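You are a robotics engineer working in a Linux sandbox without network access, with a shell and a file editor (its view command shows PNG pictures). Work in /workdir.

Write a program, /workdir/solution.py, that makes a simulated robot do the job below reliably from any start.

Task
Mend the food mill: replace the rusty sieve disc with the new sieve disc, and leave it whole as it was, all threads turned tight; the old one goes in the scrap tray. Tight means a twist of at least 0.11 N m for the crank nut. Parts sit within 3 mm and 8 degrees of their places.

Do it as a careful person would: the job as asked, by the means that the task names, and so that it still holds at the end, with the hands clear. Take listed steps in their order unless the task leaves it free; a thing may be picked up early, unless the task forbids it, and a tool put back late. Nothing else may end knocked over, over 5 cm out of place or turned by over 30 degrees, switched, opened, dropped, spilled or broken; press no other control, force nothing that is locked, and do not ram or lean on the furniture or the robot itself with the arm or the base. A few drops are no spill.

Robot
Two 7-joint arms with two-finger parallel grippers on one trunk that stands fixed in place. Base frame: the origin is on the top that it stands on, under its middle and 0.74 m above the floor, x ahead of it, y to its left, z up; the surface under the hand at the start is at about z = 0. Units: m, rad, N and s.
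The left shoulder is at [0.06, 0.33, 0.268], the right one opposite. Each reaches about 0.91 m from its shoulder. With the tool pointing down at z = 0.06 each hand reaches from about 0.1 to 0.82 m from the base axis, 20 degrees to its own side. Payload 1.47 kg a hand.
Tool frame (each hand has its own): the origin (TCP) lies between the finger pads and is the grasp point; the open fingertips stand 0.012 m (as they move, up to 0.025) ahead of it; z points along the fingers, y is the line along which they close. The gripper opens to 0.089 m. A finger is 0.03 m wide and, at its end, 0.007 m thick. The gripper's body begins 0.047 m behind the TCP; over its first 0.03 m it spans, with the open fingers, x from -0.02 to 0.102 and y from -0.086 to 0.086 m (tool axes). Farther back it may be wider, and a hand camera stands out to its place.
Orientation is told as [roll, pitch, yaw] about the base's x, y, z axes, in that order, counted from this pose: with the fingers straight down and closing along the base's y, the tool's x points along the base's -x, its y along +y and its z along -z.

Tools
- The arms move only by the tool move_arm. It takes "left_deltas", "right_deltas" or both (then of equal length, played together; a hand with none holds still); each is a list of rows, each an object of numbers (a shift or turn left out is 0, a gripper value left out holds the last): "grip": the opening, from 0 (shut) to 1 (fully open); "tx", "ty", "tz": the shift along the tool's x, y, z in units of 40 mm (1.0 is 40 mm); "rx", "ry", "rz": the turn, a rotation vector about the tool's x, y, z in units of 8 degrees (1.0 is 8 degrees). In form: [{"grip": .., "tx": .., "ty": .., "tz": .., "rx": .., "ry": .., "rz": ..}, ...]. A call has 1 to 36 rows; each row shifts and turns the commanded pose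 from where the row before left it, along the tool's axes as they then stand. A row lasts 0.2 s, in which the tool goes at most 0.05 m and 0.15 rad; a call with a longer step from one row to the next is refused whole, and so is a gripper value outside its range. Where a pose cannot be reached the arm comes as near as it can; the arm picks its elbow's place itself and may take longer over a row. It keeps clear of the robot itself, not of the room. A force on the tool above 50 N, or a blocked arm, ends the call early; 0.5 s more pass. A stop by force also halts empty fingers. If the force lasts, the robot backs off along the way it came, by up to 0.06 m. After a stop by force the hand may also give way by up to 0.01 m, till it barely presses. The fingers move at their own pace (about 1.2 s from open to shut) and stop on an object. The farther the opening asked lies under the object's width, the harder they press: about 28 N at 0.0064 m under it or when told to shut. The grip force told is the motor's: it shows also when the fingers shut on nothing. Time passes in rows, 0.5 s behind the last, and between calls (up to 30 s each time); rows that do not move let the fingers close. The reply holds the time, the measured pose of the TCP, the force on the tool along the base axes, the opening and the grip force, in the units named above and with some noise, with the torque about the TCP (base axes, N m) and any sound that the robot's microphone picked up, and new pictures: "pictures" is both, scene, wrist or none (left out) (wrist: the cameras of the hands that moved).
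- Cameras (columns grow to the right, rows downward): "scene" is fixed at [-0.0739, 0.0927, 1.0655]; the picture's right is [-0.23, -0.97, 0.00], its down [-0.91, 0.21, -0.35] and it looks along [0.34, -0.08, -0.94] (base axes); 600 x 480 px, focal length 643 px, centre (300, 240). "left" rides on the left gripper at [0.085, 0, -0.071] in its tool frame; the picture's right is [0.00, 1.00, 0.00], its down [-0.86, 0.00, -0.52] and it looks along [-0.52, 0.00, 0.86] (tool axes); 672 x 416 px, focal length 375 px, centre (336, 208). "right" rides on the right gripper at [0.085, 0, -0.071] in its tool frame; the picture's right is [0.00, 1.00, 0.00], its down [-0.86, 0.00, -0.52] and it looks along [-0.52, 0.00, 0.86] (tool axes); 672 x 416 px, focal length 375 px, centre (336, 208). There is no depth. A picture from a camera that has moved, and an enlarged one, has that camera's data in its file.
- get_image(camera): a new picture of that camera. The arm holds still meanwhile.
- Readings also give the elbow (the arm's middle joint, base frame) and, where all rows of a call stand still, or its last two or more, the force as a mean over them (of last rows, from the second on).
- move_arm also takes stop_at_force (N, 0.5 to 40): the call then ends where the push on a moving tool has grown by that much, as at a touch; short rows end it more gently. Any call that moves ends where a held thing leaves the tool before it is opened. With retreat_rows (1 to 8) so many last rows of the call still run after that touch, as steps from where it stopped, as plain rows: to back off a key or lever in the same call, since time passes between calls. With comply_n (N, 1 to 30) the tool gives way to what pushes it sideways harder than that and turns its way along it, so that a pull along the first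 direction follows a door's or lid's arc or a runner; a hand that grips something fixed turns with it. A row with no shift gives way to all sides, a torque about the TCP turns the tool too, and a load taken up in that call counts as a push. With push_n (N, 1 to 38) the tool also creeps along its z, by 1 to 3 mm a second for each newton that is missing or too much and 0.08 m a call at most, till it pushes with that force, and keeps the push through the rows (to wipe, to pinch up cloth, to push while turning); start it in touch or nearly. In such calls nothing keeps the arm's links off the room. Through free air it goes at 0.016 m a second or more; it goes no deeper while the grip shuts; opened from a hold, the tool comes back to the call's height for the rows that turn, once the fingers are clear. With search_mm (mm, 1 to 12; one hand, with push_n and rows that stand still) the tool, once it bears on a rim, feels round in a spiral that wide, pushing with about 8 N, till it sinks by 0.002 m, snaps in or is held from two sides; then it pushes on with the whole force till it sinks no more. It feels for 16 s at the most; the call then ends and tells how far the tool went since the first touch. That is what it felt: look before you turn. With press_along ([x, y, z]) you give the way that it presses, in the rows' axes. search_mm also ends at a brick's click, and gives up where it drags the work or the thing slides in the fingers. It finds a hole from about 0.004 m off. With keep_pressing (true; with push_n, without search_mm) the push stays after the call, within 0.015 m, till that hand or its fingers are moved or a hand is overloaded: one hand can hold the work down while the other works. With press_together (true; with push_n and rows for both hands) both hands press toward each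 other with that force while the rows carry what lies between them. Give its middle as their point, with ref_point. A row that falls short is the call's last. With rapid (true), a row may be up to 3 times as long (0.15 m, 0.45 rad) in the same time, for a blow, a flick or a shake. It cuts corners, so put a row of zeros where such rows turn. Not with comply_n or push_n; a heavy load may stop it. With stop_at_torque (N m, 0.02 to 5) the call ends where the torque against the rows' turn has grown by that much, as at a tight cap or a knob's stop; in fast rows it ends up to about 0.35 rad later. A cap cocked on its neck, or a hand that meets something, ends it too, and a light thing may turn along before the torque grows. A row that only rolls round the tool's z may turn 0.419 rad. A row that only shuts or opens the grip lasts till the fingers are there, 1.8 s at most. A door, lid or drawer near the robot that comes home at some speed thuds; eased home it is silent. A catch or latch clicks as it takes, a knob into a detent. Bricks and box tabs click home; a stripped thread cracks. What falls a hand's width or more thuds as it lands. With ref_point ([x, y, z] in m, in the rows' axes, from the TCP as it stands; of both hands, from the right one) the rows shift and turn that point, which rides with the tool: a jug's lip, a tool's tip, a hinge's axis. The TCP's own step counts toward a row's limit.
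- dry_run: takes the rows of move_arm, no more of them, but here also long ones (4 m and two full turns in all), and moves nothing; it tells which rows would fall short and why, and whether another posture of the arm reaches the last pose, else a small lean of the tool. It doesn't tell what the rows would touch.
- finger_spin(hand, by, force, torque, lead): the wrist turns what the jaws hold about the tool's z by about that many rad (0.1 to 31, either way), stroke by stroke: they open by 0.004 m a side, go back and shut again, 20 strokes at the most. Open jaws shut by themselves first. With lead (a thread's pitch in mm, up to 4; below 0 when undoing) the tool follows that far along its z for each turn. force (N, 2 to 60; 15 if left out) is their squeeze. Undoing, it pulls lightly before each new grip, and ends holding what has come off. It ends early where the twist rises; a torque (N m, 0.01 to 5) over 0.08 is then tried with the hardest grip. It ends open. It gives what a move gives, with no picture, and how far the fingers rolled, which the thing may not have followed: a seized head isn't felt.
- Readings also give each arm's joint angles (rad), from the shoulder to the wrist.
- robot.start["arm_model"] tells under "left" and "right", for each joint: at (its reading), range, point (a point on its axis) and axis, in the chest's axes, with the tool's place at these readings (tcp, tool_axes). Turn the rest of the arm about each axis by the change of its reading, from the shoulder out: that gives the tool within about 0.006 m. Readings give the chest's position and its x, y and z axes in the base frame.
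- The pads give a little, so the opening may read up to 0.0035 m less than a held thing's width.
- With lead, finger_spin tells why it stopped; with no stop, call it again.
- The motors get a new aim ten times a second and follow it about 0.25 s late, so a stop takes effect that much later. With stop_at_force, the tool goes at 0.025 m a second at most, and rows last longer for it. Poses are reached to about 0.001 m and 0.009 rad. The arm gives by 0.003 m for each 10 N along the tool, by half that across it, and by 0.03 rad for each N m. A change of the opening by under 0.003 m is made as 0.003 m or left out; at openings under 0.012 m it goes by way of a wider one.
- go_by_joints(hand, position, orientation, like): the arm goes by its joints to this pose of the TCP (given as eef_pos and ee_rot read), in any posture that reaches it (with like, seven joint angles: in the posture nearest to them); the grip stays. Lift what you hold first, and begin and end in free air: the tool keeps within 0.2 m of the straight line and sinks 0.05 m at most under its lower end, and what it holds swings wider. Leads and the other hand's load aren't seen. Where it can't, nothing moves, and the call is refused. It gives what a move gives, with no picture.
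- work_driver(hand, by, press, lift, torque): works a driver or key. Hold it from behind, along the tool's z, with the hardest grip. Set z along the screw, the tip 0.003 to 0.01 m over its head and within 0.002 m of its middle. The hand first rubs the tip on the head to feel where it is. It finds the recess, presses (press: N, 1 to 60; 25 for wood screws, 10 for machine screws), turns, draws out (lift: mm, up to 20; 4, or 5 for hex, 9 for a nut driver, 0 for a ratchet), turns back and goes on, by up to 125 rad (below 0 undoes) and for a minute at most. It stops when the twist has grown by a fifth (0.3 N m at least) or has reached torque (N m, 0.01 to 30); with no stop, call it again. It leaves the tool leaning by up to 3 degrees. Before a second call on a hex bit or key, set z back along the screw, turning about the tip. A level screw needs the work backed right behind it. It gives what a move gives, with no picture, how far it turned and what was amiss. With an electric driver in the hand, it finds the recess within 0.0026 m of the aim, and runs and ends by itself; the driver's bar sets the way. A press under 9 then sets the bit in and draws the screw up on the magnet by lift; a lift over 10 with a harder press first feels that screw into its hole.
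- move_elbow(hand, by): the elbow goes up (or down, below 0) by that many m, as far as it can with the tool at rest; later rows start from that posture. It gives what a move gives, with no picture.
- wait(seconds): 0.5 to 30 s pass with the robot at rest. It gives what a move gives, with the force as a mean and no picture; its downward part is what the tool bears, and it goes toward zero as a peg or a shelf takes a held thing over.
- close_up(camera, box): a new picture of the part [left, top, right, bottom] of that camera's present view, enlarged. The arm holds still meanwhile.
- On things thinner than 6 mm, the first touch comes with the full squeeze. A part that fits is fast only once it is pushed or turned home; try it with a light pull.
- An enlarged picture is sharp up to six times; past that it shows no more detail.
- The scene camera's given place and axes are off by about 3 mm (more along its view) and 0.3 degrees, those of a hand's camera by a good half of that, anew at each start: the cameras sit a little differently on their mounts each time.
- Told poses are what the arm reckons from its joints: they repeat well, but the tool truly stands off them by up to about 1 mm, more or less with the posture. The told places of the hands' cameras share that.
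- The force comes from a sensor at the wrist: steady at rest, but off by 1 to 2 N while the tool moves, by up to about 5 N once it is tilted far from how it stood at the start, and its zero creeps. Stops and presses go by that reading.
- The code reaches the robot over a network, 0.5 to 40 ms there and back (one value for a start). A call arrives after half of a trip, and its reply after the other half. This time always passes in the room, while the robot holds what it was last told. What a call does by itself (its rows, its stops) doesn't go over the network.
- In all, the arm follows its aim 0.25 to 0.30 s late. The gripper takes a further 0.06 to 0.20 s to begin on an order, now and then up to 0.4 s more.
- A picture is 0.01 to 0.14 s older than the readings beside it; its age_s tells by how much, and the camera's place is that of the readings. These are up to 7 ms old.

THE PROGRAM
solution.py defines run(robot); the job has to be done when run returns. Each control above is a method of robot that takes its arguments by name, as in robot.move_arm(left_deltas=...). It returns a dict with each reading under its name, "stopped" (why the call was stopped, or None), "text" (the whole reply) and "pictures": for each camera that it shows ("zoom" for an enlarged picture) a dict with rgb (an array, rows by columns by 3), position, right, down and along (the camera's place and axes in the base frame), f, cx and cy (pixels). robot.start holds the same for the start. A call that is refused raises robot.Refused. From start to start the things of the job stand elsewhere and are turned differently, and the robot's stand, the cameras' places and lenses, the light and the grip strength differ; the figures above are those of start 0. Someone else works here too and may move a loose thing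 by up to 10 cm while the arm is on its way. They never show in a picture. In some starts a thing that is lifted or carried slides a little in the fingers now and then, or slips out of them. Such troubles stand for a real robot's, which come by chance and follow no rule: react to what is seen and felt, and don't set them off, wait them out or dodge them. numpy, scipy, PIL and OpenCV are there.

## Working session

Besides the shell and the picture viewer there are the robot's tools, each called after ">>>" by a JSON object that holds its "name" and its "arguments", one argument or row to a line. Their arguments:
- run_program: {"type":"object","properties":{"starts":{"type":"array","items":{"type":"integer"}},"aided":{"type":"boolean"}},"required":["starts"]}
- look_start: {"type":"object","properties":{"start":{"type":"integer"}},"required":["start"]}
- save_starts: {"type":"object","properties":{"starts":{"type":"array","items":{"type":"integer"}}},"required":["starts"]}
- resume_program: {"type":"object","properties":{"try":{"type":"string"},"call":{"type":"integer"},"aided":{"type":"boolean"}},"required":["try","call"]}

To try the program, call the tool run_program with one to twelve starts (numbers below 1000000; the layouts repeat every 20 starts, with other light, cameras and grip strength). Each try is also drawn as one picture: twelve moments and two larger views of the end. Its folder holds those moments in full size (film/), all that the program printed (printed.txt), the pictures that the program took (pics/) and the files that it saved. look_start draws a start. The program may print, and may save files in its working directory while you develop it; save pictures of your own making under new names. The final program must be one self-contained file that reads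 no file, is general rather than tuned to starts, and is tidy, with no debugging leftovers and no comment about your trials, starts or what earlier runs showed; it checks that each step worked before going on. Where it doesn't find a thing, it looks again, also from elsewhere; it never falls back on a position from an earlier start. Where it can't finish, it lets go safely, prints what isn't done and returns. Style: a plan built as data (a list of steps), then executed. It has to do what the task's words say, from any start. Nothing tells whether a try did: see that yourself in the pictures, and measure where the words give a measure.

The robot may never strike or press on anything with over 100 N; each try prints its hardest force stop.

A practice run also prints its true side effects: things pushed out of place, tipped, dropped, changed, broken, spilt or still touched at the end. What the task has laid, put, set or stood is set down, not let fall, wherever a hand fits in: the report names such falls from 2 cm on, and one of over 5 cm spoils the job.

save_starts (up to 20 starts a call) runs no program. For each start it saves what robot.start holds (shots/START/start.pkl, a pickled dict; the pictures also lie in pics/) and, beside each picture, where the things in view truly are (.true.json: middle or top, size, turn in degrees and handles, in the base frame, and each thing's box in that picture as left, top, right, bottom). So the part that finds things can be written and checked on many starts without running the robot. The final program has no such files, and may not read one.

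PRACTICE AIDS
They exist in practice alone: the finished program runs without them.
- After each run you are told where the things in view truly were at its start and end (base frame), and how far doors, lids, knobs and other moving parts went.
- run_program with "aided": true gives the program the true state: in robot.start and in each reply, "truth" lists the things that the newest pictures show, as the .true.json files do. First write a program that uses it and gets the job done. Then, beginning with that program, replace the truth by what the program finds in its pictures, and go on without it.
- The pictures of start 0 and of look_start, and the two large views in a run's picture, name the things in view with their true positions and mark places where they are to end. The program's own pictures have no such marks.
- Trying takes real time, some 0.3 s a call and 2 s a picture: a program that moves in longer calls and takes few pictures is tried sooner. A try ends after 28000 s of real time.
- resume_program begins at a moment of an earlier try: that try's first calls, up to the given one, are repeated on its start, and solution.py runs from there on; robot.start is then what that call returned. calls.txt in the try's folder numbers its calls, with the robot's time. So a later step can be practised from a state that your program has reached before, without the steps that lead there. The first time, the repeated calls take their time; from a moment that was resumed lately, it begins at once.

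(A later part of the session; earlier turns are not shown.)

```bash
cd /workdir && cat src/f_hand.py src/g_table.py
```

```text
# ---------------------------------------------------------------- the arms

TO_TOOL = np.array([-1.0, 1.0, -1.0])       # from a hand's axes to its tool's
STILL = {'tx': 0.0}
FULL_OPENING = 0.0888
WRIST_LIMIT = 2.75
BODY_Z, WRIST_Z = 0.047, 0.247              # where the gripper's body begins, and the wrist's middle, over the TCP
CLEAR_Z = 0.145                             # above the mill and all that lies on the table
LOOK_DOWN = 0.45                            # the pitch at which the camera looks about straight down


class Slipped(Trouble):
    """A part has left the fingers."""

    def __init__(self, part, pose):
        super().__init__(f'the {part.name} slipped out of the fingers')
        self.part, self.pose = part, pose


class OutOfReach(Trouble):
    """The arm fell short of a pose."""


class Link:
    """The robot, with its newest readings."""

    def __init__(self, robot):
        self.robot, self.readings = robot, dict(robot.start)

    def call(self, control, **arguments):
        try:
            reply = getattr(self.robot, control)(**arguments)
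        except self.robot.Refused as refusal:
            raise Trouble(f'{control} was refused: {refusal}') from refusal
        self.readings.update(reply)
        log_call(self, control, arguments, reply)  #D
        return reply


def row_between(a, b):
    shift = TO_TOOL * (a.R.T @ (b.p - a.p)) / 0.04
    turn = TO_TOOL * Rotation.from_matrix(a.R.T @ b.R).as_rotvec() / np.radians(8)
    return dict(zip(('tx', 'ty', 'tz', 'rx', 'ry', 'rz'), map(float, np.r_[shift, turn])))


def roll_rows(angle, rate, lead=0.0):
    """Rows that turn about the fingers' axis, anticlockwise from above, and rise by lead for each turn."""
    count = int(np.ceil(abs(angle) / rate))
    return [{'rz': float(-angle / count / np.radians(8)), 'tz': float(-lead * angle / count / (2 * np.pi) / 0.04)} for _ in range(count)]


def lift_row(by):
    return {'tz': -by / 0.04}


def grip_row(opening):
    return {'grip': float(min(1.0, opening / FULL_OPENING))}


@cache
def hull(opening):
    """Points that fill the fingers and cover the gripper's body and the wrist, in the hand's frame."""
    wrist = [ring(radius, z, 24) for radius, z in ((0.05, 0.13), (0.076, 0.2), (0.11, 0.215), (0.126, 0.25))]
    boxes = finger_boxes(opening) + [((-0.102, -0.086, z), (0.02, 0.086, z)) for z in (BODY_Z, 0.08)]
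    return np.vstack([lattice(*box, 0.007) for box in boxes] + wrist)


@cache
def swept_hull(opening):
    return np.vstack([hull(opening) + by * UP for by in (0, 0.03, 0.06)])


def fits_round(points, hold):
    """Whether the fingers can come down round these points (hand's frame) and shut for this hold."""
    x, y, z = points[:, 0], np.abs(points[:, 1]), points[:, 2]
    in_the_way = (x > -0.102) & (x < 0.02) & (y < 0.086) & (z > BODY_Z - 0.003)
    for low, high in finger_boxes(hold.opening)[:4]:
        in_the_way |= (np.abs(x) < high[0]) & (y > hold.width / 2 + 0.002) & (y < high[1]) & (z > low[2])
    return not in_the_way.any()


class Hand:
    """One arm. Its roll is the hand's yaw counted from the line out of its base; the wrist allows 0 to 2 pi."""

    def __init__(self, link, name):
        self.link, self.name = link, name
        self.side = 1 if name == 'left' else -1
        self.base = np.array([0.06, 0.33 * self.side, 0.0])
        self.mount, self.palette = None, None       # of its camera
        self.part, self.hold = None, None           # what it holds, with that part's pose in its frame
        self.idle_force = 0.0                       # the upward force that it read before it last gripped
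        self.gripped_width = 0.0                    # and the opening after that
        self.tried = []                             # poses that are not worth a second try

    def reading(self, name):
        return self.link.readings[f'{self.name}_{name}']

    @property
    def pose(self):
        return Pose(np.array(self.reading('eef_pos')), Rotation.from_euler('xyz', self.reading('ee_rot')).as_matrix())

    @property
    def opening(self):
        return self.reading('opening')

    @property
    def wrist(self):
        return self.reading('joint angles')[6]

    @property
    def twist(self):
        return self.reading('wrist_torque')[2]

    def bearing(self, point):
        return float(np.arctan2(point[1] - self.base[1], point[0] - self.base[0]))

    def yaw_for(self, point, roll):
        return self.bearing(point) + self.side * roll

    def roll_for(self, point, yaw):
        return (self.side * (yaw - self.bearing(point))) % (2 * np.pi)

    @property
    def easy_roll(self):
        return float(np.clip(self.wrist + np.pi, 0.9, 5.4))

    def over(self, point, z, roll, pitch=0.0):
        return Pose.at(at_height(point, z), self.yaw_for(point, roll), pitch)

    def room_to_turn(self, direction):
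        """How far the wrist can still turn anticlockwise (direction 1) or clockwise (-1)."""
        return WRIST_LIMIT - self.side * direction * self.wrist

    def strain(self, pose):
        """How awkward the pose is for the arm; from 1 on it is hardly in reach."""
        roll = self.roll_for(pose.p, pose.yaw)
        span = np.linalg.norm(pose.backed(WRIST_Z).p - self.base - 0.268 * UP)
        return 0.02 * abs(roll - self.easy_roll) + max(0.0, abs(roll - np.pi) - 2.45) + 10 * max(0.0, 0.22 - span, span - 0.66)

    def discomfort(self, places):
        """How far places on the table lie outside the ring that is easy to reach, or behind the robot's trunk."""
        offsets = (places - self.base) * (1, 1, 0)
        reach = np.linalg.norm(offsets, axis=-1)
        past_trunk = np.linalg.norm(self.base + offsets * np.clip(-(offsets @ self.base) / (reach ** 2 + 1e-9), 0, 1)[..., None], axis=-1)
        return sum(np.maximum(0, excess) for excess in (0.28 - reach, reach - 0.58, 0.2 - past_trunk, 0.18 - places[..., 0]))

    def play(self, rows, **options):
        """Plays the rows; tells whether a stop that the options ask for ended them."""
        for first in range(0, len(rows), 36):
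            stopped = self.link.call('move_arm', **{f'{self.name}_deltas': rows[first:first + 36]}, **options)['stopped']
            if self.part and ('left the tool' in (stopped or '') or self.opening < min(0.008, self.gripped_width - 0.005)):
                part, self.part = self.part, None
                raise Slipped(part, self.pose @ self.hold)
            if stopped and options and 'asked' in stopped:
                return True
            if stopped:
                raise Trouble(stopped)
        return False

    def path(self, a, b, step, most=np.inf):
        """Poses from a to b, the wrist's way round and wide of the arm's own base."""
        sweep, turn = wrap(self.bearing(b.p) - self.bearing(a.p)), wrap(b.yaw - a.yaw)
        if min(a.p[2], b.p[2]) > CLEAR_Z + 0.02:
            turn = min(turn + np.array([-2, 0, 2]) * np.pi,
                       key=lambda t: max(abs(self.wrist + self.side * (t - sweep)), 2.9) + 0.01 * abs(t))

        def place(share):
            point = a.p + share * (b.p - a.p)
            least = min(0.27, (1 - share) * apart(a.p, self.base) + share * apart(b.p, self.base))
            return point + heading(self.bearing(point)) * max(0.0, least - apart(point, self.base))

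        length = 20 * np.linalg.norm(np.diff([place(share) for share in np.linspace(0, 1, 21)], axis=0), axis=1).max()
        count = int(np.clip(np.ceil(max(length / step, (abs(turn) + np.linalg.norm(b.lean - a.lean)) / 0.14)), 1, most))
        return [Pose(place(share), turned((a.yaw + share * turn) * UP) @ turned(a.lean + share * (b.lean - a.lean)))
                for share in np.arange(1, count + 1) / count]

    def rows_through(self, poses):
        return [row_between(a, b) for a, b in zip([self.pose] + poses, poses)]

    def go(self, target, step=0.035, opening=None):
        """Goes to the pose and comes to rest there."""
        rows = self.rows_through(self.path(self.pose, target, step))
        if opening is not None:
            rows[0].update(grip_row(opening))
        self.play(rows + [STILL] * 3)
        if np.linalg.norm(self.pose.p - target.p) > 0.008 or self.pose.angle_to(target) > 0.08:
            self.tried.append(target)
            raise OutOfReach(f'the {self.name} hand fell short of {target.p.round(3)}')

    def settle(self, target, tolerance):
        for _ in range(5):
            if apart(self.pose.p, target.p) < tolerance and self.pose.angle_to(target) < 0.012:
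                return
            self.go(target)

    def feel(self, target, force, slowly=0.01, crawl=0.002):
        """Goes to the pose, at a crawl over the last stretch; tells whether it met a push before."""
        here = self.pose
        way = np.linalg.norm(target.p - here.p)
        near = Pose(target.p + (here.p - target.p) * slowly / way, target.R) if way > slowly else here
        poses = ([] if near is here else self.path(here, near, 0.005)) + self.path(near, target, crawl)
        return self.play(self.rows_through(poses), stop_at_force=force)

    def slide(self, target, force, slowly=0.01):
        """Feels on through a passing drag; tells whether it got there."""
        for _ in range(4):
            before = self.pose.p
            if not self.feel(target, force, slowly):
                return True
            if np.linalg.norm(self.pose.p - before) < 0.002:
                break
        return False

    def lowest(self, R):
        """How far under the TCP the lowest point of the hand or of its part lies, in this attitude."""
        points = np.vstack([hull(0.04)] + ([self.hold.apply(self.part.shape.cloud)] if self.part else []))
        return float(-(points @ R[2]).min())

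    def clear(self, pose):
        """The pose, raised if need be until the hand and its part pass over everything."""
        return Pose(at_height(pose.p, max(pose.p[2], CLEAR_Z + self.lowest(pose.R))), pose.R)

    def rise(self, by_feel=False):
        """Up to the clear height. A hand that leans first draws back along its fingers, and ends upright."""
        if self.pose.tilt > 0.2 and self.pose.p[2] < 0.11:
            self.slide(self.pose.backed(0.06), 7, slowly=0.001)
        up = self.clear(self.pose)
        with suppress(OutOfReach):
            if up.p[2] > self.pose.p[2] + 0.006:
                if not by_feel:
                    self.go(up, step=0.02)
                elif not self.slide(up, 7, slowly=0.001):
                    raise Trouble(f'the {self.name} hand is caught')
        if up.tilt > 0.5:
            self.get_to(self.clear(Pose.at(up.p, up.yaw)))

    def route(self, target):
        """Poses at the clear height from here to over the target, with the hand upright on the way."""
        if apart(self.pose.p, target.p) < 0.02 and self.pose.angle_to(target) < 0.3:
            return []
        first, last = self.clear(self.pose), self.clear(target)
        return [first] + ([self.clear(Pose.at(last.p, last.yaw))] if last.tilt > 0.5 else []) + [last]

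    def reaches(self, *targets):
        """Whether a dry run gets to the first pose and on through the others."""
        if any(apart(pose.p, targets[0].p) < 0.03 and pose.angle_to(targets[0]) < 0.25 for pose in self.tried):
            return False
        stops = [self.pose] + self.route(targets[0]) + list(targets)
        poses = [pose for a, b in zip(stops, stops[1:]) for pose in self.path(a, b, 0.08, most=6)]
        reply = self.link.call('dry_run', **{f'{self.name}_deltas': self.rows_through(poses)})
        return 'fall short' not in reply['text']

    def travel(self, target, opening=None):
        """Goes to the pose over whatever is in the way."""
        if self.route(target):
            self.rise()
        stops = self.route(target)[1:]
        for stop in stops:
            self.get_to(stop, opening)
        if stops and stops[-1].p[2] == target.p[2]:
            return
        if not stops and opening is not None:
            self.play([grip_row(opening)])
        if target.p[2] < min(self.pose.p[2] - 0.01, self.clear(target).p[2]) and self.feel(target, 6, slowly=0.001):
            raise Trouble(f'the {self.name} hand met something on its way down')
        self.go(target, step=0.02)

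    def get_to(self, target, opening=None):
        """Goes to a pose in free air; where the arm falls short, by way of its natural posture high over the table."""
        with suppress(OutOfReach):
            return self.go(target, opening=opening)
        with suppress(OutOfReach):
            self.go(self.clear(self.pose.raised(-0.1)).raised(0.1))
        high = Pose(at_height(target.p, max(target.p[2], self.pose.p[2])), target.R)
        like = [-self.side * self.bearing(target.p), -0.5, 0.0, 2.4, 0.0, 1.3, self.roll_for(target.p, target.yaw) - np.pi]
        try:
            self.link.call('go_by_joints', hand=self.name, position=high.p.tolist(), like=[float(angle) for angle in like],
                           orientation=Rotation.from_matrix(high.R).as_euler('xyz').tolist())
        except Trouble as trouble:
            raise OutOfReach(str(trouble)) from trouble
        self.go(target)

    def rest(self):
        place = self.base + 0.32 * heading(self.side) + 0.36 * UP
        if np.linalg.norm(self.pose.p - place) > 0.03:
            self.travel(self.over(place, place[2], self.easy_roll))

    def shut_on(self, part, width):
        self.idle_force = self.reading('force')[2]
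        self.play([grip_row(0.0)])
        self.gripped_width = self.opening
        if abs(self.opening - width) > 0.0032:
            raise Trouble(f'the fingers shut to {self.opening} m, not on the {part.name}')

    def let_go(self):
        self.part = None
        self.play([grip_row(max(self.opening + 0.016, 0.038 if self.opening > 0.01 else 0.0))])

    def regrip(self, height, direction):
        """Opens a little, winds the wrist back for a stroke in that direction and shuts again at that height."""
        self.play([grip_row(self.gripped_width + 0.01), lift_row(height - self.pose.p[2])]
                  + roll_rows(-direction * self.room_to_turn(-direction), 0.41) + [STILL, grip_row(0.0)])
        if abs(self.opening - self.gripped_width) > 0.004:
            raise Trouble(f'the {self.name} hand lost its grip')

    def tug(self):
        """Pulls a millimetre at a time and reads the force at rest; tells whether what it holds is fast."""
        for count in range(1, 7):
            self.play([lift_row(0.001)] + [STILL] * 3)
            note('tug', self.pose.p[2], self.reading('force'), self.idle_force)  #D
            if self.reading('force')[2] < self.idle_force - 2.5:
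                self.play([lift_row(-0.001 * count)])
                return True
        return False


# ---------------------------------------------------------------- free room on the table

class Table:
    """A map of the places where the bare table, or a thing that is known, has been seen."""
    CELL = 0.01

    def __init__(self):
        self.grid = np.stack(np.meshgrid(np.arange(-0.1, 0.9, self.CELL), np.arange(-0.9, 0.9, self.CELL), [0]), -1)[:, :, 0]
        self.known = np.zeros(self.grid.shape[:2], bool)

    def distance(self, point):
        return np.linalg.norm(self.grid[..., :2] - point[:2], axis=-1)

    def take_in(self, view):
        self.known |= view.shows_table(self.grid) & (self.distance(view.camera.p) < 1.5 * view.camera.p[2])

    def explain(self, circles):
        for centre, radius in circles:
            self.known |= self.distance(centre) < radius + 0.025

    def without_gaps(self, width=0.03):
        size = round(width / self.CELL)
        return cv2.morphologyEx(self.known.astype(np.uint8), cv2.MORPH_CLOSE, np.ones((size, size), np.uint8))

    def lookup(self, image):
        return lambda points: sample(image, *np.moveaxis((points - self.grid[0, 0])[..., :2] / self.CELL, -1, 0))

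    def ground(self):
        """A function that tells of points whether a part could lie there."""
        return self.lookup(self.without_gaps(0.13) * np.all([self.distance(foot) > 0.085 for foot in ROBOT_FEET], axis=0))

    def room(self, circles):
        """A function that gives, for points, the distance to the nearest circle or unknown place."""
        room = cv2.distanceTransform(self.without_gaps(), cv2.DIST_L2, 5) * self.CELL
        for centre, radius in circles:
            room = np.minimum(room, self.distance(centre) - radius).astype(np.float32)
        return self.lookup(room)


class Relief:
    """The tops and bottoms of the known things, with ever wider margins. What is unknown may be tall."""
    CELL, TALL = 0.002, 0.27
    MARGINS, COSTS = (0.0, 0.004, 0.012, 0.03), np.array([0.4, 0.05, 0.02, 0.005])

    def __init__(self, table, points):
        self.corner = table.grid[0, 0]
        unknown = cv2.resize(table.without_gaps(), None, fx=table.CELL / self.CELL, fy=table.CELL / self.CELL) == 0
        columns, rows = np.clip(np.round(self.cells(points)).astype(int).T, 0, np.array(unknown.shape)[::-1, None] - 1)
        self.tops, self.bottoms = [], []
        for way, layers in ((1, self.tops), (-1, self.bottoms)):
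            ends = np.full(unknown.shape, -1, np.float32)
            np.maximum.at(ends, (rows, columns), way * points[:, 2])
            ends = cv2.morphologyEx(ends, cv2.MORPH_CLOSE, np.ones((3, 3), np.uint8))
            for margin in self.MARGINS:
                size = 2 * round(margin / self.CELL) + 1
                layer = np.where(unknown & (margin > 0.01), np.float32(self.TALL), ends)
                layers.append(way * (cv2.dilate(layer, cv2.getStructuringElement(cv2.MORPH_ELLIPSE, (size, size))) + np.float32(margin)))
        self.tops, self.bottoms = np.dstack(self.tops), np.dstack(self.bottoms) - np.float32(0.007)

    def cells(self, points):
        return (points - self.corner)[:, :2] / self.CELL

    def crowding(self, points):
        """The cost of a body that fills these points; infinite if it would run into something."""
        if points[:, 2].min() < -0.0005:
            return np.inf
        tops, bottoms = (sample(layers, *self.cells(points).T, nearest=True) for layers in (self.tops, self.bottoms))
        counts = np.count_nonzero((bottoms < points[:, 2:]) & (points[:, 2:] < tops), axis=0)
        return float(self.COSTS @ np.sqrt(counts)) if counts[0] <= 8 else np.inf
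```

```bash
cd /workdir && cat src/h_scene.py
```

```text
# ---------------------------------------------------------------- knowing what is where

VIEWPOINTS = [((0.38, 0.30), 0.5), ((0.33, 0.22), 1.4)]     # place, mirrored for the right hand, and roll
MORE_VIEWPOINTS = [((0.36, 0.02), 0.9), ((0.42, 0.42), 2.6), ((0.26, 0.1), 4.4)]
SEARCH_PLACES = [(0.3, 0.0), (0.32, -0.35), (0.32, 0.35), (0.6, -0.3), (0.6, 0.3), (0.25, -0.62), (0.25, 0.62)]


def stands(pose):
    """Whether a thing stands upright on the table or on the tray's floor."""
    return pose.tilt < 0.12 and pose.p[2] < TRAY_FLOOR + 0.003


class Scene:
    """What is known of the things, and the ways of looking that keep it up to date."""

    def __init__(self, robot):
        link = Link(robot)
        self.left, self.right = Hand(link, 'left'), Hand(link, 'right')
        self.working = None     # the hand in use; the other one rests
        self.table = Table()
        self.mill = None        # its pose, with the origin on the table
        self.seats = {part: Pose(part.seat_z * UP) for part in (OLD_DISC, *STACK)}
        self.fitted = {}        # the parts on the post; their poses, like the seats, in the mill's frame
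        self.lying = {}         # the poses of the loose things
        self.lost = {}          # the last known poses of the things that have to be looked for
        self.shunned = []       # places where something unknown lies

    def pose_of(self, thing):
        return self.mill @ self.fitted[thing] if thing in self.fitted else self.lying[thing]

    def forget(self, thing):
        self.fitted.pop(thing, None)
        self.lying.pop(thing, None)

    def lose(self, thing, pose):
        self.forget(thing)
        self.lost[thing] = pose

    def put(self, thing, pose):
        """Notes where a thing is: on the post, standing, or however it has come to lie."""
        self.forget(thing)
        self.lost.pop(thing, None)
        if apart(pose.p, self.mill.p) < 0.004 and pose.tilt < 0.45 and pose.p[2] > 0.02:
            self.fitted[thing] = self.mill.inverse() @ pose
        elif stands(pose):
            self.lying[thing] = Pose.at(at_height(pose.p, TRAY_FLOOR * self.over_tray(pose.p)), pose.yaw)
        else:
            self.lying[thing] = pose

    def over_tray(self, point, margin=0.0):
        return TRAY in self.lying and bool(np.abs(self.lying[TRAY].inverse().apply(point)[:2]).max() < 0.078 - margin)

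    def over_mill(self, point):
        return apart(point, self.mill.p) < RIM_RADIUS + 0.01

    def in_the_way(self, hand, but=None):
        """The shapes, with their poses, that may hide something from this hand's camera."""
        shapes = [(part.shape, self.pose_of(part)) for part in self.fitted if part is not but]
        return shapes + [(RIM, self.mill)] + ([(hand.part.shape, hand.pose @ hand.hold)] if hand.part else [])

    def footprints(self, tall_only=False):
        circles = [(self.mill.p, RIM_RADIUS if tall_only else 0.11)]
        circles += [(self.mill.apply([-x, 0, 0]), 0.015) for x in (0.11, 0.14, 0.17, 0.195)]
        circles += [(place, 0.02) for place in self.shunned if not tall_only]
        return circles + [(pose.apply(thing.shape.middle), thing.radius) for thing, pose in self.lying.items() if thing is PADDLE or not tall_only]

    def relief(self, but=None):
        self.table.explain(self.footprints())
        clouds = [self.pose_of(thing).apply(thing.shape.cloud) for thing in (*self.fitted, *self.lying) if thing is not but]
        return Relief(self.table, np.vstack(clouds + [self.mill.apply(MILL_CLOUD)]))

    # -------- looking

    def look(self, hand):
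        picture = hand.link.call('get_image', camera=hand.name)['pictures'][hand.name]
        view = View(picture, hand.pose, hand.opening, hand.mount or Pose(), hand.palette)
        hand.palette = view.palette
        if not hand.part:
            self.table.take_in(view)
        log_view(self, hand, view)  #D
        return view

    def view_from(self, hand, pose):
        """A view from that pose, or from as near to it as the arm gets."""
        with suppress(OutOfReach):
            hand.travel(pose, opening=None if hand.part else FULL_OPENING)
        return self.look(hand)

    def overviews(self, hand, viewpoints):
        return (self.view_from(hand, hand.over((x, y * hand.side), 0.42, roll, LOOK_DOWN)) for (x, y), roll in viewpoints)

    def views_round(self, hand, place, z):
        """Three views of the place, from different sides."""
        point = hand.base + np.clip(apart(place, hand.base), 0.26, 0.64) * heading(hand.bearing(place))
        rolls = (1.3, 3.1, 4.9) if hand.easy_roll < np.pi else (4.9, 3.1, 1.3)
        return (self.view_from(hand, hand.over(point, z, roll, 0.15 if z < 0.3 else 0.35)) for roll in rolls)

    def survey(self):
        views, middle = [], np.array([0.32, 0.0, 0.0])
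        for viewpoints in (VIEWPOINTS, MORE_VIEWPOINTS):
            for hand in (self.left, self.right):
                self.use(hand, calibrated=False)
                views += self.overviews(hand, viewpoints)
            centre = find_rim(views, middle, 0.4)
            yaw = None if centre is None else find_handle(views, centre)
            found = {thing: max((find_standing(view, thing, middle, 0.6) for view in views), key=lambda fit: fit[0])[1] for thing in (TRAY, NEW_DISC)}
            if yaw is not None and all(found.values()):
                self.mill, self.lying = Pose.at(centre, yaw), found
                self.table.explain(self.footprints())
                return
        raise Trouble('the mill, the tray and the new disc are not all to be seen')

    def use(self, hand, calibrated=True):
        """Gets the other hand out of the way."""
        (self.left if hand is self.right else self.right).rest()
        self.working = hand
        if calibrated and hand.mount is None:
            self.calibrate(hand)

    def calibrate(self, hand):
        """Looks at the mill's rim from all sides, to learn how the camera sits on the hand."""
        views = []
        for roll, z in ((0.8, 0.24), (2.35, 0.175), (3.9, 0.22), (5.45, 0.175)):
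            hand.travel(hand.over(self.mill.p, z, roll), opening=0.05)
            views.append(self.look(hand))
            if self.track_mill(hand, views[-1]) > 0.015:
                raise Trouble('the mill has moved')
        mount, centre = calibrate(views, self.mill.p)
        note('mount', hand.name, mount.p * 1e3, np.degrees(mount.lean), [round(quality([view], RIM, Pose(centre)), 2) for view in views])  #D
        yaw = find_handle(views, centre)
        if yaw is None or min(quality([view], RIM, Pose(centre)) for view in views) < 0.6:
            raise Trouble('the views of the mill do not agree')
        hand.mount, self.mill = mount, Pose.at(centre, yaw)
        return views

    def study_mill(self):
        """Notes how the crank and the paddle stand, to put them back the same way."""
        hand = self.right
        self.use(hand, calibrated=False)
        views = self.calibrate(hand)
        self.fitted = {part: self.seats[part] for part in (OLD_DISC, NUT)}
        guesses = [self.mill @ Pose.at(CRANK.seat_z * UP, yaw) for yaw in yaws_of(CRANK, 0.08)]
        score, crank = locate(views, CRANK.shape, guesses, (0.002, 0.002, 0), FLAT, self.in_the_way(hand))
        note('crank', score, crank.p, np.degrees(crank.yaw))  #D
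        if score < 0.36:
            raise Trouble('the crank is not to be seen on the mill')
        self.fitted[CRANK] = self.seats[CRANK] = Pose.at(CRANK.seat_z * UP, crank.yaw - self.mill.yaw)
        seats = [Pose.at(PADDLE.seat_z * UP, self.seats[CRANK].yaw + k * np.pi / 2) for k in range(4)]
        note('paddle', [round(quality(views, PADDLE.shape, self.mill @ seat, self.in_the_way(hand)), 2) for seat in seats])  #D
        self.seats[PADDLE] = max(seats, key=lambda seat: quality(views, PADDLE.shape, self.mill @ seat, self.in_the_way(hand)))
        self.fitted[PADDLE] = self.seats[PADDLE]

    def track_mill(self, hand, view):
        """Brings the mill's pose up to date, with more views if need be; tells by how much its place changed."""
        before = self.mill.p
        centre = find_rim([view], before, 0.014, self.in_the_way(hand), depth=0.0 if hand.mount else 0.007)
        if centre is not None:
            yaw = find_handle([view], centre, self.in_the_way(hand))
            self.mill = Pose.at(centre, self.mill.yaw if yaw is None else yaw)
            compare('food mill bowl', self.mill)  #D
            return apart(centre, before)
        for view in chain(self.views_round(hand, before, 0.32), self.overviews(hand, VIEWPOINTS + MORE_VIEWPOINTS)):
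            centre = find_rim([view], before, 0.25, self.in_the_way(hand)[-1:])
            yaw = None if centre is None else find_handle([view], centre, self.in_the_way(hand)[-1:])
            if yaw is not None:
                self.mill = Pose.at(centre, yaw)
                return np.inf
        raise Trouble('the mill is not to be seen')

    def track(self, hand, view, thing):
        """Brings the pose of a standing or fitted thing up to date; tells by how much it changed."""
        if thing in self.fitted:
            return self.track_mill(hand, view)
        before = self.lying[thing]
        _, pose = find_standing(view, thing, before.p, 0.16, self.in_the_way(hand), before)
        if pose is None:
            self.lose(thing, before)
            self.seek(thing)
            return np.inf
        compare(thing.name, pose)  #D
        self.lying[thing] = pose if thing.period else Pose(pose.p, before.R)
        return apart(pose.p, before.p) + (0.03 * abs(wrap(pose.yaw - before.yaw, thing.period)) if thing.period else 0)

    def seek(self, thing):
        """Looks for a lost thing: closely where it was last, and then all over the table, until it is sure."""
        last, best = self.lost[thing], (0, None)
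        for place, z in [(last.p, 0.24), (last.p, 0.42)] + [(at_height(place, 0.0), 0.42) for place in SEARCH_PLACES]:
            spare, pose = self.look_for(thing, place, z, last)
            for _ in range(3):
                if pose is not None and thing is not TRAY and (z > 0.3 or apart(pose.p, place) > 0.05):
                    place, z = pose.p, 0.24
                    spare, pose = self.look_for(thing, place, z, pose)
            best = max(best, (spare, pose), key=lambda fit: fit[0])
            if spare > 0.1:
                break
        if best[1] is None:
            raise Trouble(f'the {thing.name} is not to be seen')
        compare(thing.name, best[1])  #D
        self.put(thing, best[1])

    def look_for(self, thing, place, z, guess):
        hand = min((self.left, self.right), key=lambda hand: hand.discomfort(place) + 0.05 * (hand is not self.working) - bool(hand.part))
        self.use(hand)
        outward = (place - self.mill.p) * (1, 1, 0)
        under_rim = 0.03 < np.linalg.norm(outward) < 0.16 and place[2] < 0.06 and not in_bowl(place - self.mill.p, 0.0)
        views = list(self.views_round(hand, self.mill.p + 0.17 * outward / np.linalg.norm(outward) if under_rim else place, z))
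        if apart(place, self.mill.p) < 0.1:
            self.track_mill(hand, views[-1])
        return self.make_out(hand, views, thing, place, z, guess)

    def make_out(self, hand, views, thing, place, z, guess):
        for part in (CRANK, PADDLE):        # a knock may have turned them
            if part in self.fitted and apart(place, self.mill.p) < 0.3:
                pose = find_near(views, part, self.pose_of(part), self.in_the_way(hand, but=part), loose=part is CRANK)
                self.fitted[part] = self.mill.inverse() @ pose if pose else self.fitted[part]
        others = self.in_the_way(hand) + [(other.shape, pose) for other, pose in self.lying.items()]
        if thing is TRAY:
            return max((find_standing(view, thing, place, z, others) for view in views), key=lambda fit: fit[0])
        views = [view.kept_to(self.table.ground(), self.mill) for view in views]
        return find_fallen(views, thing, place, z, self.mill, others, [guess, self.mill @ self.seats[thing]])

    def see_in_place(self, hand, view, part, loose=False):
        """Checks that the part is close to where it should be, and notes where exactly."""
        pose = find_near([view], part, self.pose_of(part), self.in_the_way(hand, but=part), loose)
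        if pose is None:
            if part in self.fitted:
                self.lose(part, self.pose_of(part))
            raise Trouble(f'the {part.name} is not where it was expected')
        compare(part.name, pose)  #D
        if part in self.fitted:
            self.fitted[part] = self.mill.inverse() @ pose
        else:
            self.lying[part] = pose
        if part is CRANK and part in self.fitted:       # the paddle turns with it
            self.fitted[PADDLE] = Pose.at(PADDLE.seat_z * UP, self.fitted[CRANK].yaw + self.seats[PADDLE].yaw - self.seats[CRANK].yaw)
        return pose

    def see_hold(self, hand, view):
        """Notes how the part sits in the fingers; tells whether it could be seen."""
        hold = find_held(view, hand.part, hand.hold)
        hand.hold = hold or hand.hold
        compare(hand.part.name, hold and hand.pose @ hold)  #D
        return hold is not None
```

```bash
cd /workdir && cat src/i_handling.py
```

```text
# ---------------------------------------------------------------- taking parts and putting them down

PALM_Z = 0.072          # the TCP's height where the palm touches the post
HOLD_DOWN, EASE_OFF = lift_row(-0.0012), lift_row(0.0012)   # a push on the nut keeps the mill from turning along


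class Handling(Scene):
    """Takes parts from wherever they are, and sets them down."""

    def __init__(self, robot):
        super().__init__(robot)
        self.free_turn = 0.0    # how far the nut can surely be turned before it bears

    # -------- choosing

    @staticmethod
    def first_in_reach(hand, options, limit):
        """Of the options (cost, poses to go through, choice), the cheapest choice that the arm can carry out."""
        failed = []
        for cost, poses, choice in sorted(options, key=lambda option: option[0]):
            if cost > limit or len(failed) > 24:
                break
            if all(poses[-1].angle_to(pose) > 0.16 for pose in failed):
                if hand.reaches(*poses):
                    note('chosen', hand.name, cost, len(options), len(failed), poses[-1].p, np.degrees(poses[-1].lean), hand.roll_for(poses[-1].p, poses[-1].yaw))  #D
                    return choice
                failed.append(poses[-1])
        note('none', hand.name, len(options), len(failed), min([option[0] for option in options], default=0))  #D
        return None

    def poised(self, grasp):
        """The pose from which the hand comes at a part, along its fingers."""
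        return grasp.backed(max(0.055, (0.175 if self.over_mill(grasp.p) else 0.095) - grasp.p[2]))

    def ways_to_take(self, hand, part, holds):
        pose, seat, relief = self.pose_of(part), self.mill @ self.seats[part], self.relief(but=part)
        for hold in holds:
            grasp = pose @ hold.pose.inverse()
            if grasp.tilt > 1.15 or part in self.fitted and hold.pose.tilt > 0.01:
                continue
            cost = hold.cost + hand.strain(grasp) + 10 * max(0.0, -hold.pose.apply(part.shape.middle)[0]) * (part is CRANK)
            if part.period and part.is_held_true(hold.pose):
                cost += max(0.0, abs(hand.roll_for(seat.p, seat.yaw - hold.pose.yaw) - np.pi) - 2.2)
            for extra, variant in ((0.0, hold), (0.6, replace(hold, spread=0.009))):
                if part not in self.fitted:
                    extra += relief.crowding(grasp.apply(swept_hull(variant.opening)))
                if part in self.fitted or extra < np.inf and fits_round(hold.pose.apply(part.shape.cloud), variant):
                    yield cost + extra, (self.poised(grasp), grasp), variant
                    break

    def choose_hold(self, part):
        """The hand to take the part with, and its hold: if possible one that the part can be fitted with."""
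        hands = (self.left, self.right) if part is OLD_DISC else (self.right, self.left)
        for askew in (False, True):
            for hand in hands:
                if apart(self.pose_of(part).p, hand.base) < 0.8:
                    self.use(hand)
                    options = list(self.ways_to_take(hand, part, part.all_holds if askew else part.true_holds))
                    hold = self.first_in_reach(hand, options, 9 if askew else 1.5)
                    if hold:
                        return hand, hold
        cover = next((other for other in (CRANK, PADDLE) if other in self.fitted), None)
        if part in self.fitted or not self.over_mill(self.pose_of(part).p) or cover is None:
            self.left.tried, self.right.tried = [], []
            if part in self.lying:
                self.lose(part, self.lying[part])
            raise Trouble(f'there is no way to take the {part.name}')
        self.lay_aside(cover)
        self.lose(part, self.lying[part])
        self.seek(part)
        return self.choose_hold(part)

    def spot_for(self, hand):
        """A free place for the held part: near the mill, in easy reach, and away from all that is tall or unknown."""
        spots = self.table.grid.reshape(-1, 3)
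        way = self.mill.p + np.linspace(0.3, 0.9, 5)[:, None, None] * (spots - self.mill.p)
        headroom = self.table.room(self.footprints(tall_only=True) + [(foot, 0.1) for foot in ROBOT_FEET])(spots)
        cost = (np.linalg.norm(spots - self.mill.p, axis=1) + 5 * hand.discomfort(spots)
                + 12 * np.maximum(0, hand.part.radius + 0.05 - self.table.room(self.footprints())(spots))
                + 5 * np.maximum(0, 0.13 - headroom) + (0.7 if hand.hold.tilt < 0.5 else 4) * np.maximum(0, 0.2 - headroom)
                + 5 * np.maximum(0, 0.06 - self.table.room([])(way)).max(axis=0))
        log_map(self, spots[cost.argmin()], cost.min())  #D
        return spots[cost.argmin()]

    def placing(self, hand, spot):
        """The hand's pose that sets its part on the spot, as nearly upright as the hand can lean."""
        hold, shape, relief = hand.hold, hand.part.shape, self.relief()
        righting = np.cross(hold.R[:, 2], UP)
        righting *= hold.tilt / max(np.linalg.norm(righting), 1e-9)
        cloud, body, options = hold.apply(shape.cloud), hull(round(hand.opening + 0.016, 3)), []
        for angle in np.arange(hold.tilt, -1e-6, -0.08):
            lean = turned(righting * angle / max(hold.tilt, 1e-9))
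            under_part, under_hand = -(cloud @ lean[2]).min(), -(body @ lean[2]).min()
            fall = max(0.0, under_hand - under_part)
            if fall > 0.01 or angle > 1.15:
                continue
            for roll in np.arange(0.6, 5.75, 0.15):
                R = turned(hand.yaw_for(spot, roll) * UP) @ lean
                pose = Pose(at_height(spot - R @ hold.apply(shape.middle), spot[2] + under_part + fall), R)
                cost = 2 * (hold.tilt - angle) + 20 * fall + hand.strain(pose) + relief.crowding(pose.apply(body))
                options.append((cost, (pose.raised(0.09), pose), pose))
        pose = self.first_in_reach(hand, options, 9)
        if pose is None:
            raise Trouble(f'there is no way to set the {hand.part.name} down at {spot.round(2)}')
        return pose

    # -------- taking a part

    def fetch(self, part):
        """Gets the part into a hand, from the mill or from where it lies; gives that hand."""
        for _ in range(5):
            hand, hold = self.choose_hold(part)
            grip = self.grip_by_sight if part in self.fitted or stands(self.lying[part]) else self.grip_by_feel
            pose = grip(hand, part, hold)
            if pose is not None:
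                break
        else:
            raise Trouble(f'the {part.name} does not stay in its place')
        if part is NUT and part in self.fitted:
            self.unscrew(hand)
            pose = hand.pose @ hold.pose
        hand.part, hand.hold = part, hand.pose.inverse() @ pose
        hand.hold.p[1] = hold.pose.p[1]
        self.forget(part)
        hand.rise(by_feel=pose.p[2] > 0.002)
        return hand

    def grip_by_sight(self, hand, part, hold):
        """Comes down round the part, centres the fingers on it and shuts them; gives its pose, or None if it has moved."""
        hand.travel(self.poised(self.pose_of(part) @ hold.pose.inverse()), opening=hold.opening)
        view = self.look(hand)
        if self.track(hand, view, part) > 0.012:
            return None
        if part is CRANK and part in self.fitted:
            self.see_in_place(hand, view, part, loose=True)
        grasp = self.pose_of(part) @ hold.pose.inverse()
        hand.settle(self.poised(grasp), 0.001)
        on_palm = part in self.fitted and grasp.p[2] < PALM_Z
        if hand.feel(grasp, 3, slowly=0.014 if on_palm else 0.004) and not (on_palm and hand.pose.p[2] < PALM_Z + 0.002):
            hand.tried.append(self.poised(grasp))
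            raise Trouble(f'the hand met something on its way down to the {part.name}')
        hand.play([STILL])
        pose = self.see_in_place(hand, self.look(hand), part, loose=part is CRANK and part in self.fitted)
        off = (hand.pose.inverse() @ pose @ hold.pose.inverse()).p * (1, 1, 0)
        if np.linalg.norm(off) > 0.0012:
            hand.go(Pose(hand.pose.apply(off), hand.pose.R))
        hand.shut_on(part, hold.width)
        return pose

    def grip_by_feel(self, hand, part, hold):
        """Takes a part that lies askew. A touch may shift it, so it counts as lost until it is held."""
        pose = self.lying[part]
        grasp = pose @ hold.pose.inverse()
        self.lose(part, pose)
        hand.tried.append(self.poised(grasp))
        hand.travel(self.poised(grasp), opening=hold.opening)
        hand.settle(self.poised(grasp), 0.001)
        if not hand.slide(grasp, 3, slowly=0.006):
            note('touched', np.linalg.norm(hand.pose.p - grasp.p), hand.reading('force'))  #D
            if np.linalg.norm(hand.pose.p - grasp.p) > 0.005:
                raise Trouble(f'the hand met something on its way to the {part.name}')
            hand.play([lift_row(0.002)])
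        hand.shut_on(part, hold.width)
        del self.lost[part]
        return pose

    def nut_turned(self, angle):
        self.fitted[NUT] = Pose(max(NUT.seat_z, self.fitted[NUT].p[2] + PITCH * angle / (2 * np.pi)) * UP)
        self.free_turn = max(0.0, self.free_turn + angle)

    def regrip_nut(self, hand, direction):
        hand.regrip(self.fitted[NUT].p[2] - NUT.true_holds[0].pose.p[2], direction)

    def unscrew(self, hand):
        """Turns the gripped nut stroke by stroke, until a light pull shows it to be off its thread."""
        self.nut_turned(0.0)
        if self.fitted[NUT].p[2] > POST_TOP - 0.005 and not hand.tug():
            return
        if hand.room_to_turn(1) < 2.5:
            self.regrip_nut(hand, 1)
        hand.play([HOLD_DOWN] + roll_rows(1.4, 0.06, PITCH) + [EASE_OFF])
        note('loosened', hand.pose.p, hand.reading('force'), hand.twist)  #D
        for _ in range(16):
            angle = hand.room_to_turn(1)
            hand.play(roll_rows(angle, 0.41, PITCH) + [STILL])
            note('undo', self.free_turn, hand.pose.p, hand.reading('force'), hand.opening, hand.wrist)  #D
            if not hand.tug():
                return
            hand.play(roll_rows(-0.4, 0.41, PITCH))     # so that it is not let go on the very end of its thread
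            self.nut_turned(angle - 0.4)
            self.regrip_nut(hand, 1)
        raise Trouble('the nut does not come off')

    # -------- putting a part down

    def set_down(self, hand, spot, hold_seen):
        """Lowers the held part by feel until it bears, lets go and looks how it has come to rest."""
        part, target = hand.part, self.placing(hand, spot)
        if hand.route(target):
            hand.travel(target.raised(0.09))
        hand.go(Pose(at_height(target.p, hand.pose.p[2]), target.R))
        bears = hand.feel(target.raised(-0.014), 3, slowly=0.024, crawl=0.0025)
        note('contact', bears, hand.pose.p[2] - target.p[2], np.degrees((hand.pose @ hand.hold).tilt))  #D
        if hold_seen and (not bears or hand.pose.p[2] > target.p[2] + 0.016):
            raise Trouble(f'the {part.name} did not come to stand')
        pose = Pose(at_height(hand.pose.p, target.p[2]), hand.pose.R) @ hand.hold
        hand.let_go()
        self.lose(part, pose)
        hand.go(hand.pose.backed(0.07), step=0.02)
        if hold_seen and pose.tilt < 0.12 and target.tilt < 0.35:
            self.put(part, Pose.at(at_height(pose.p, 0.0), pose.yaw))
            self.track(hand, self.look(hand), part)
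        else:
            self.seek(part)

    def park(self, hand):
        """Sets the held part down on a free place."""
        part, spot = hand.part, self.spot_for(hand)
        self.shunned.append(spot)       # until it has proved good
        hand.travel(self.placing(hand, spot).raised(0.09))
        view = self.look(hand)
        hold_seen = self.see_hold(hand, view)
        ground = spot + np.vstack([ring(share * (part.radius + 0.015), 0.0, 24) for share in (0.3, 0.55, 0.8, 1.0)])
        held = hand.pose @ hand.hold
        ground = ground[view.open_to(ground, [(part.shape, Pose(held.p + shift, held.R)) for shift in ring(0.005, 0.0, 6)])]
        note('ground', len(ground), view.shows_table(ground).sum())  #D
        if hold_seen and np.count_nonzero(~view.shows_table(ground)) > 12:
            raise Trouble('something lies on the chosen place')
        self.set_down(hand, spot, hold_seen)
        self.shunned.pop()

    def is_scrapped(self, part):
        pose = self.lying.get(part)
        return part is OLD_DISC and pose is not None and self.over_tray(pose.p, 0.054) and pose.apply(part.shape.middle)[2] < 0.025

    def lay_aside(self, part):
        """Gets the part to stand upright on the open table; one that has fallen over may take several rounds."""
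        for _ in range(6):
            pose = self.lying.get(part)
            if self.is_scrapped(part) or pose is not None and stands(pose) and not self.over_tray(pose.p):
                return
            self.park(self.fetch(part))
        raise Trouble(f'the {part.name} does not come to stand upright')
```

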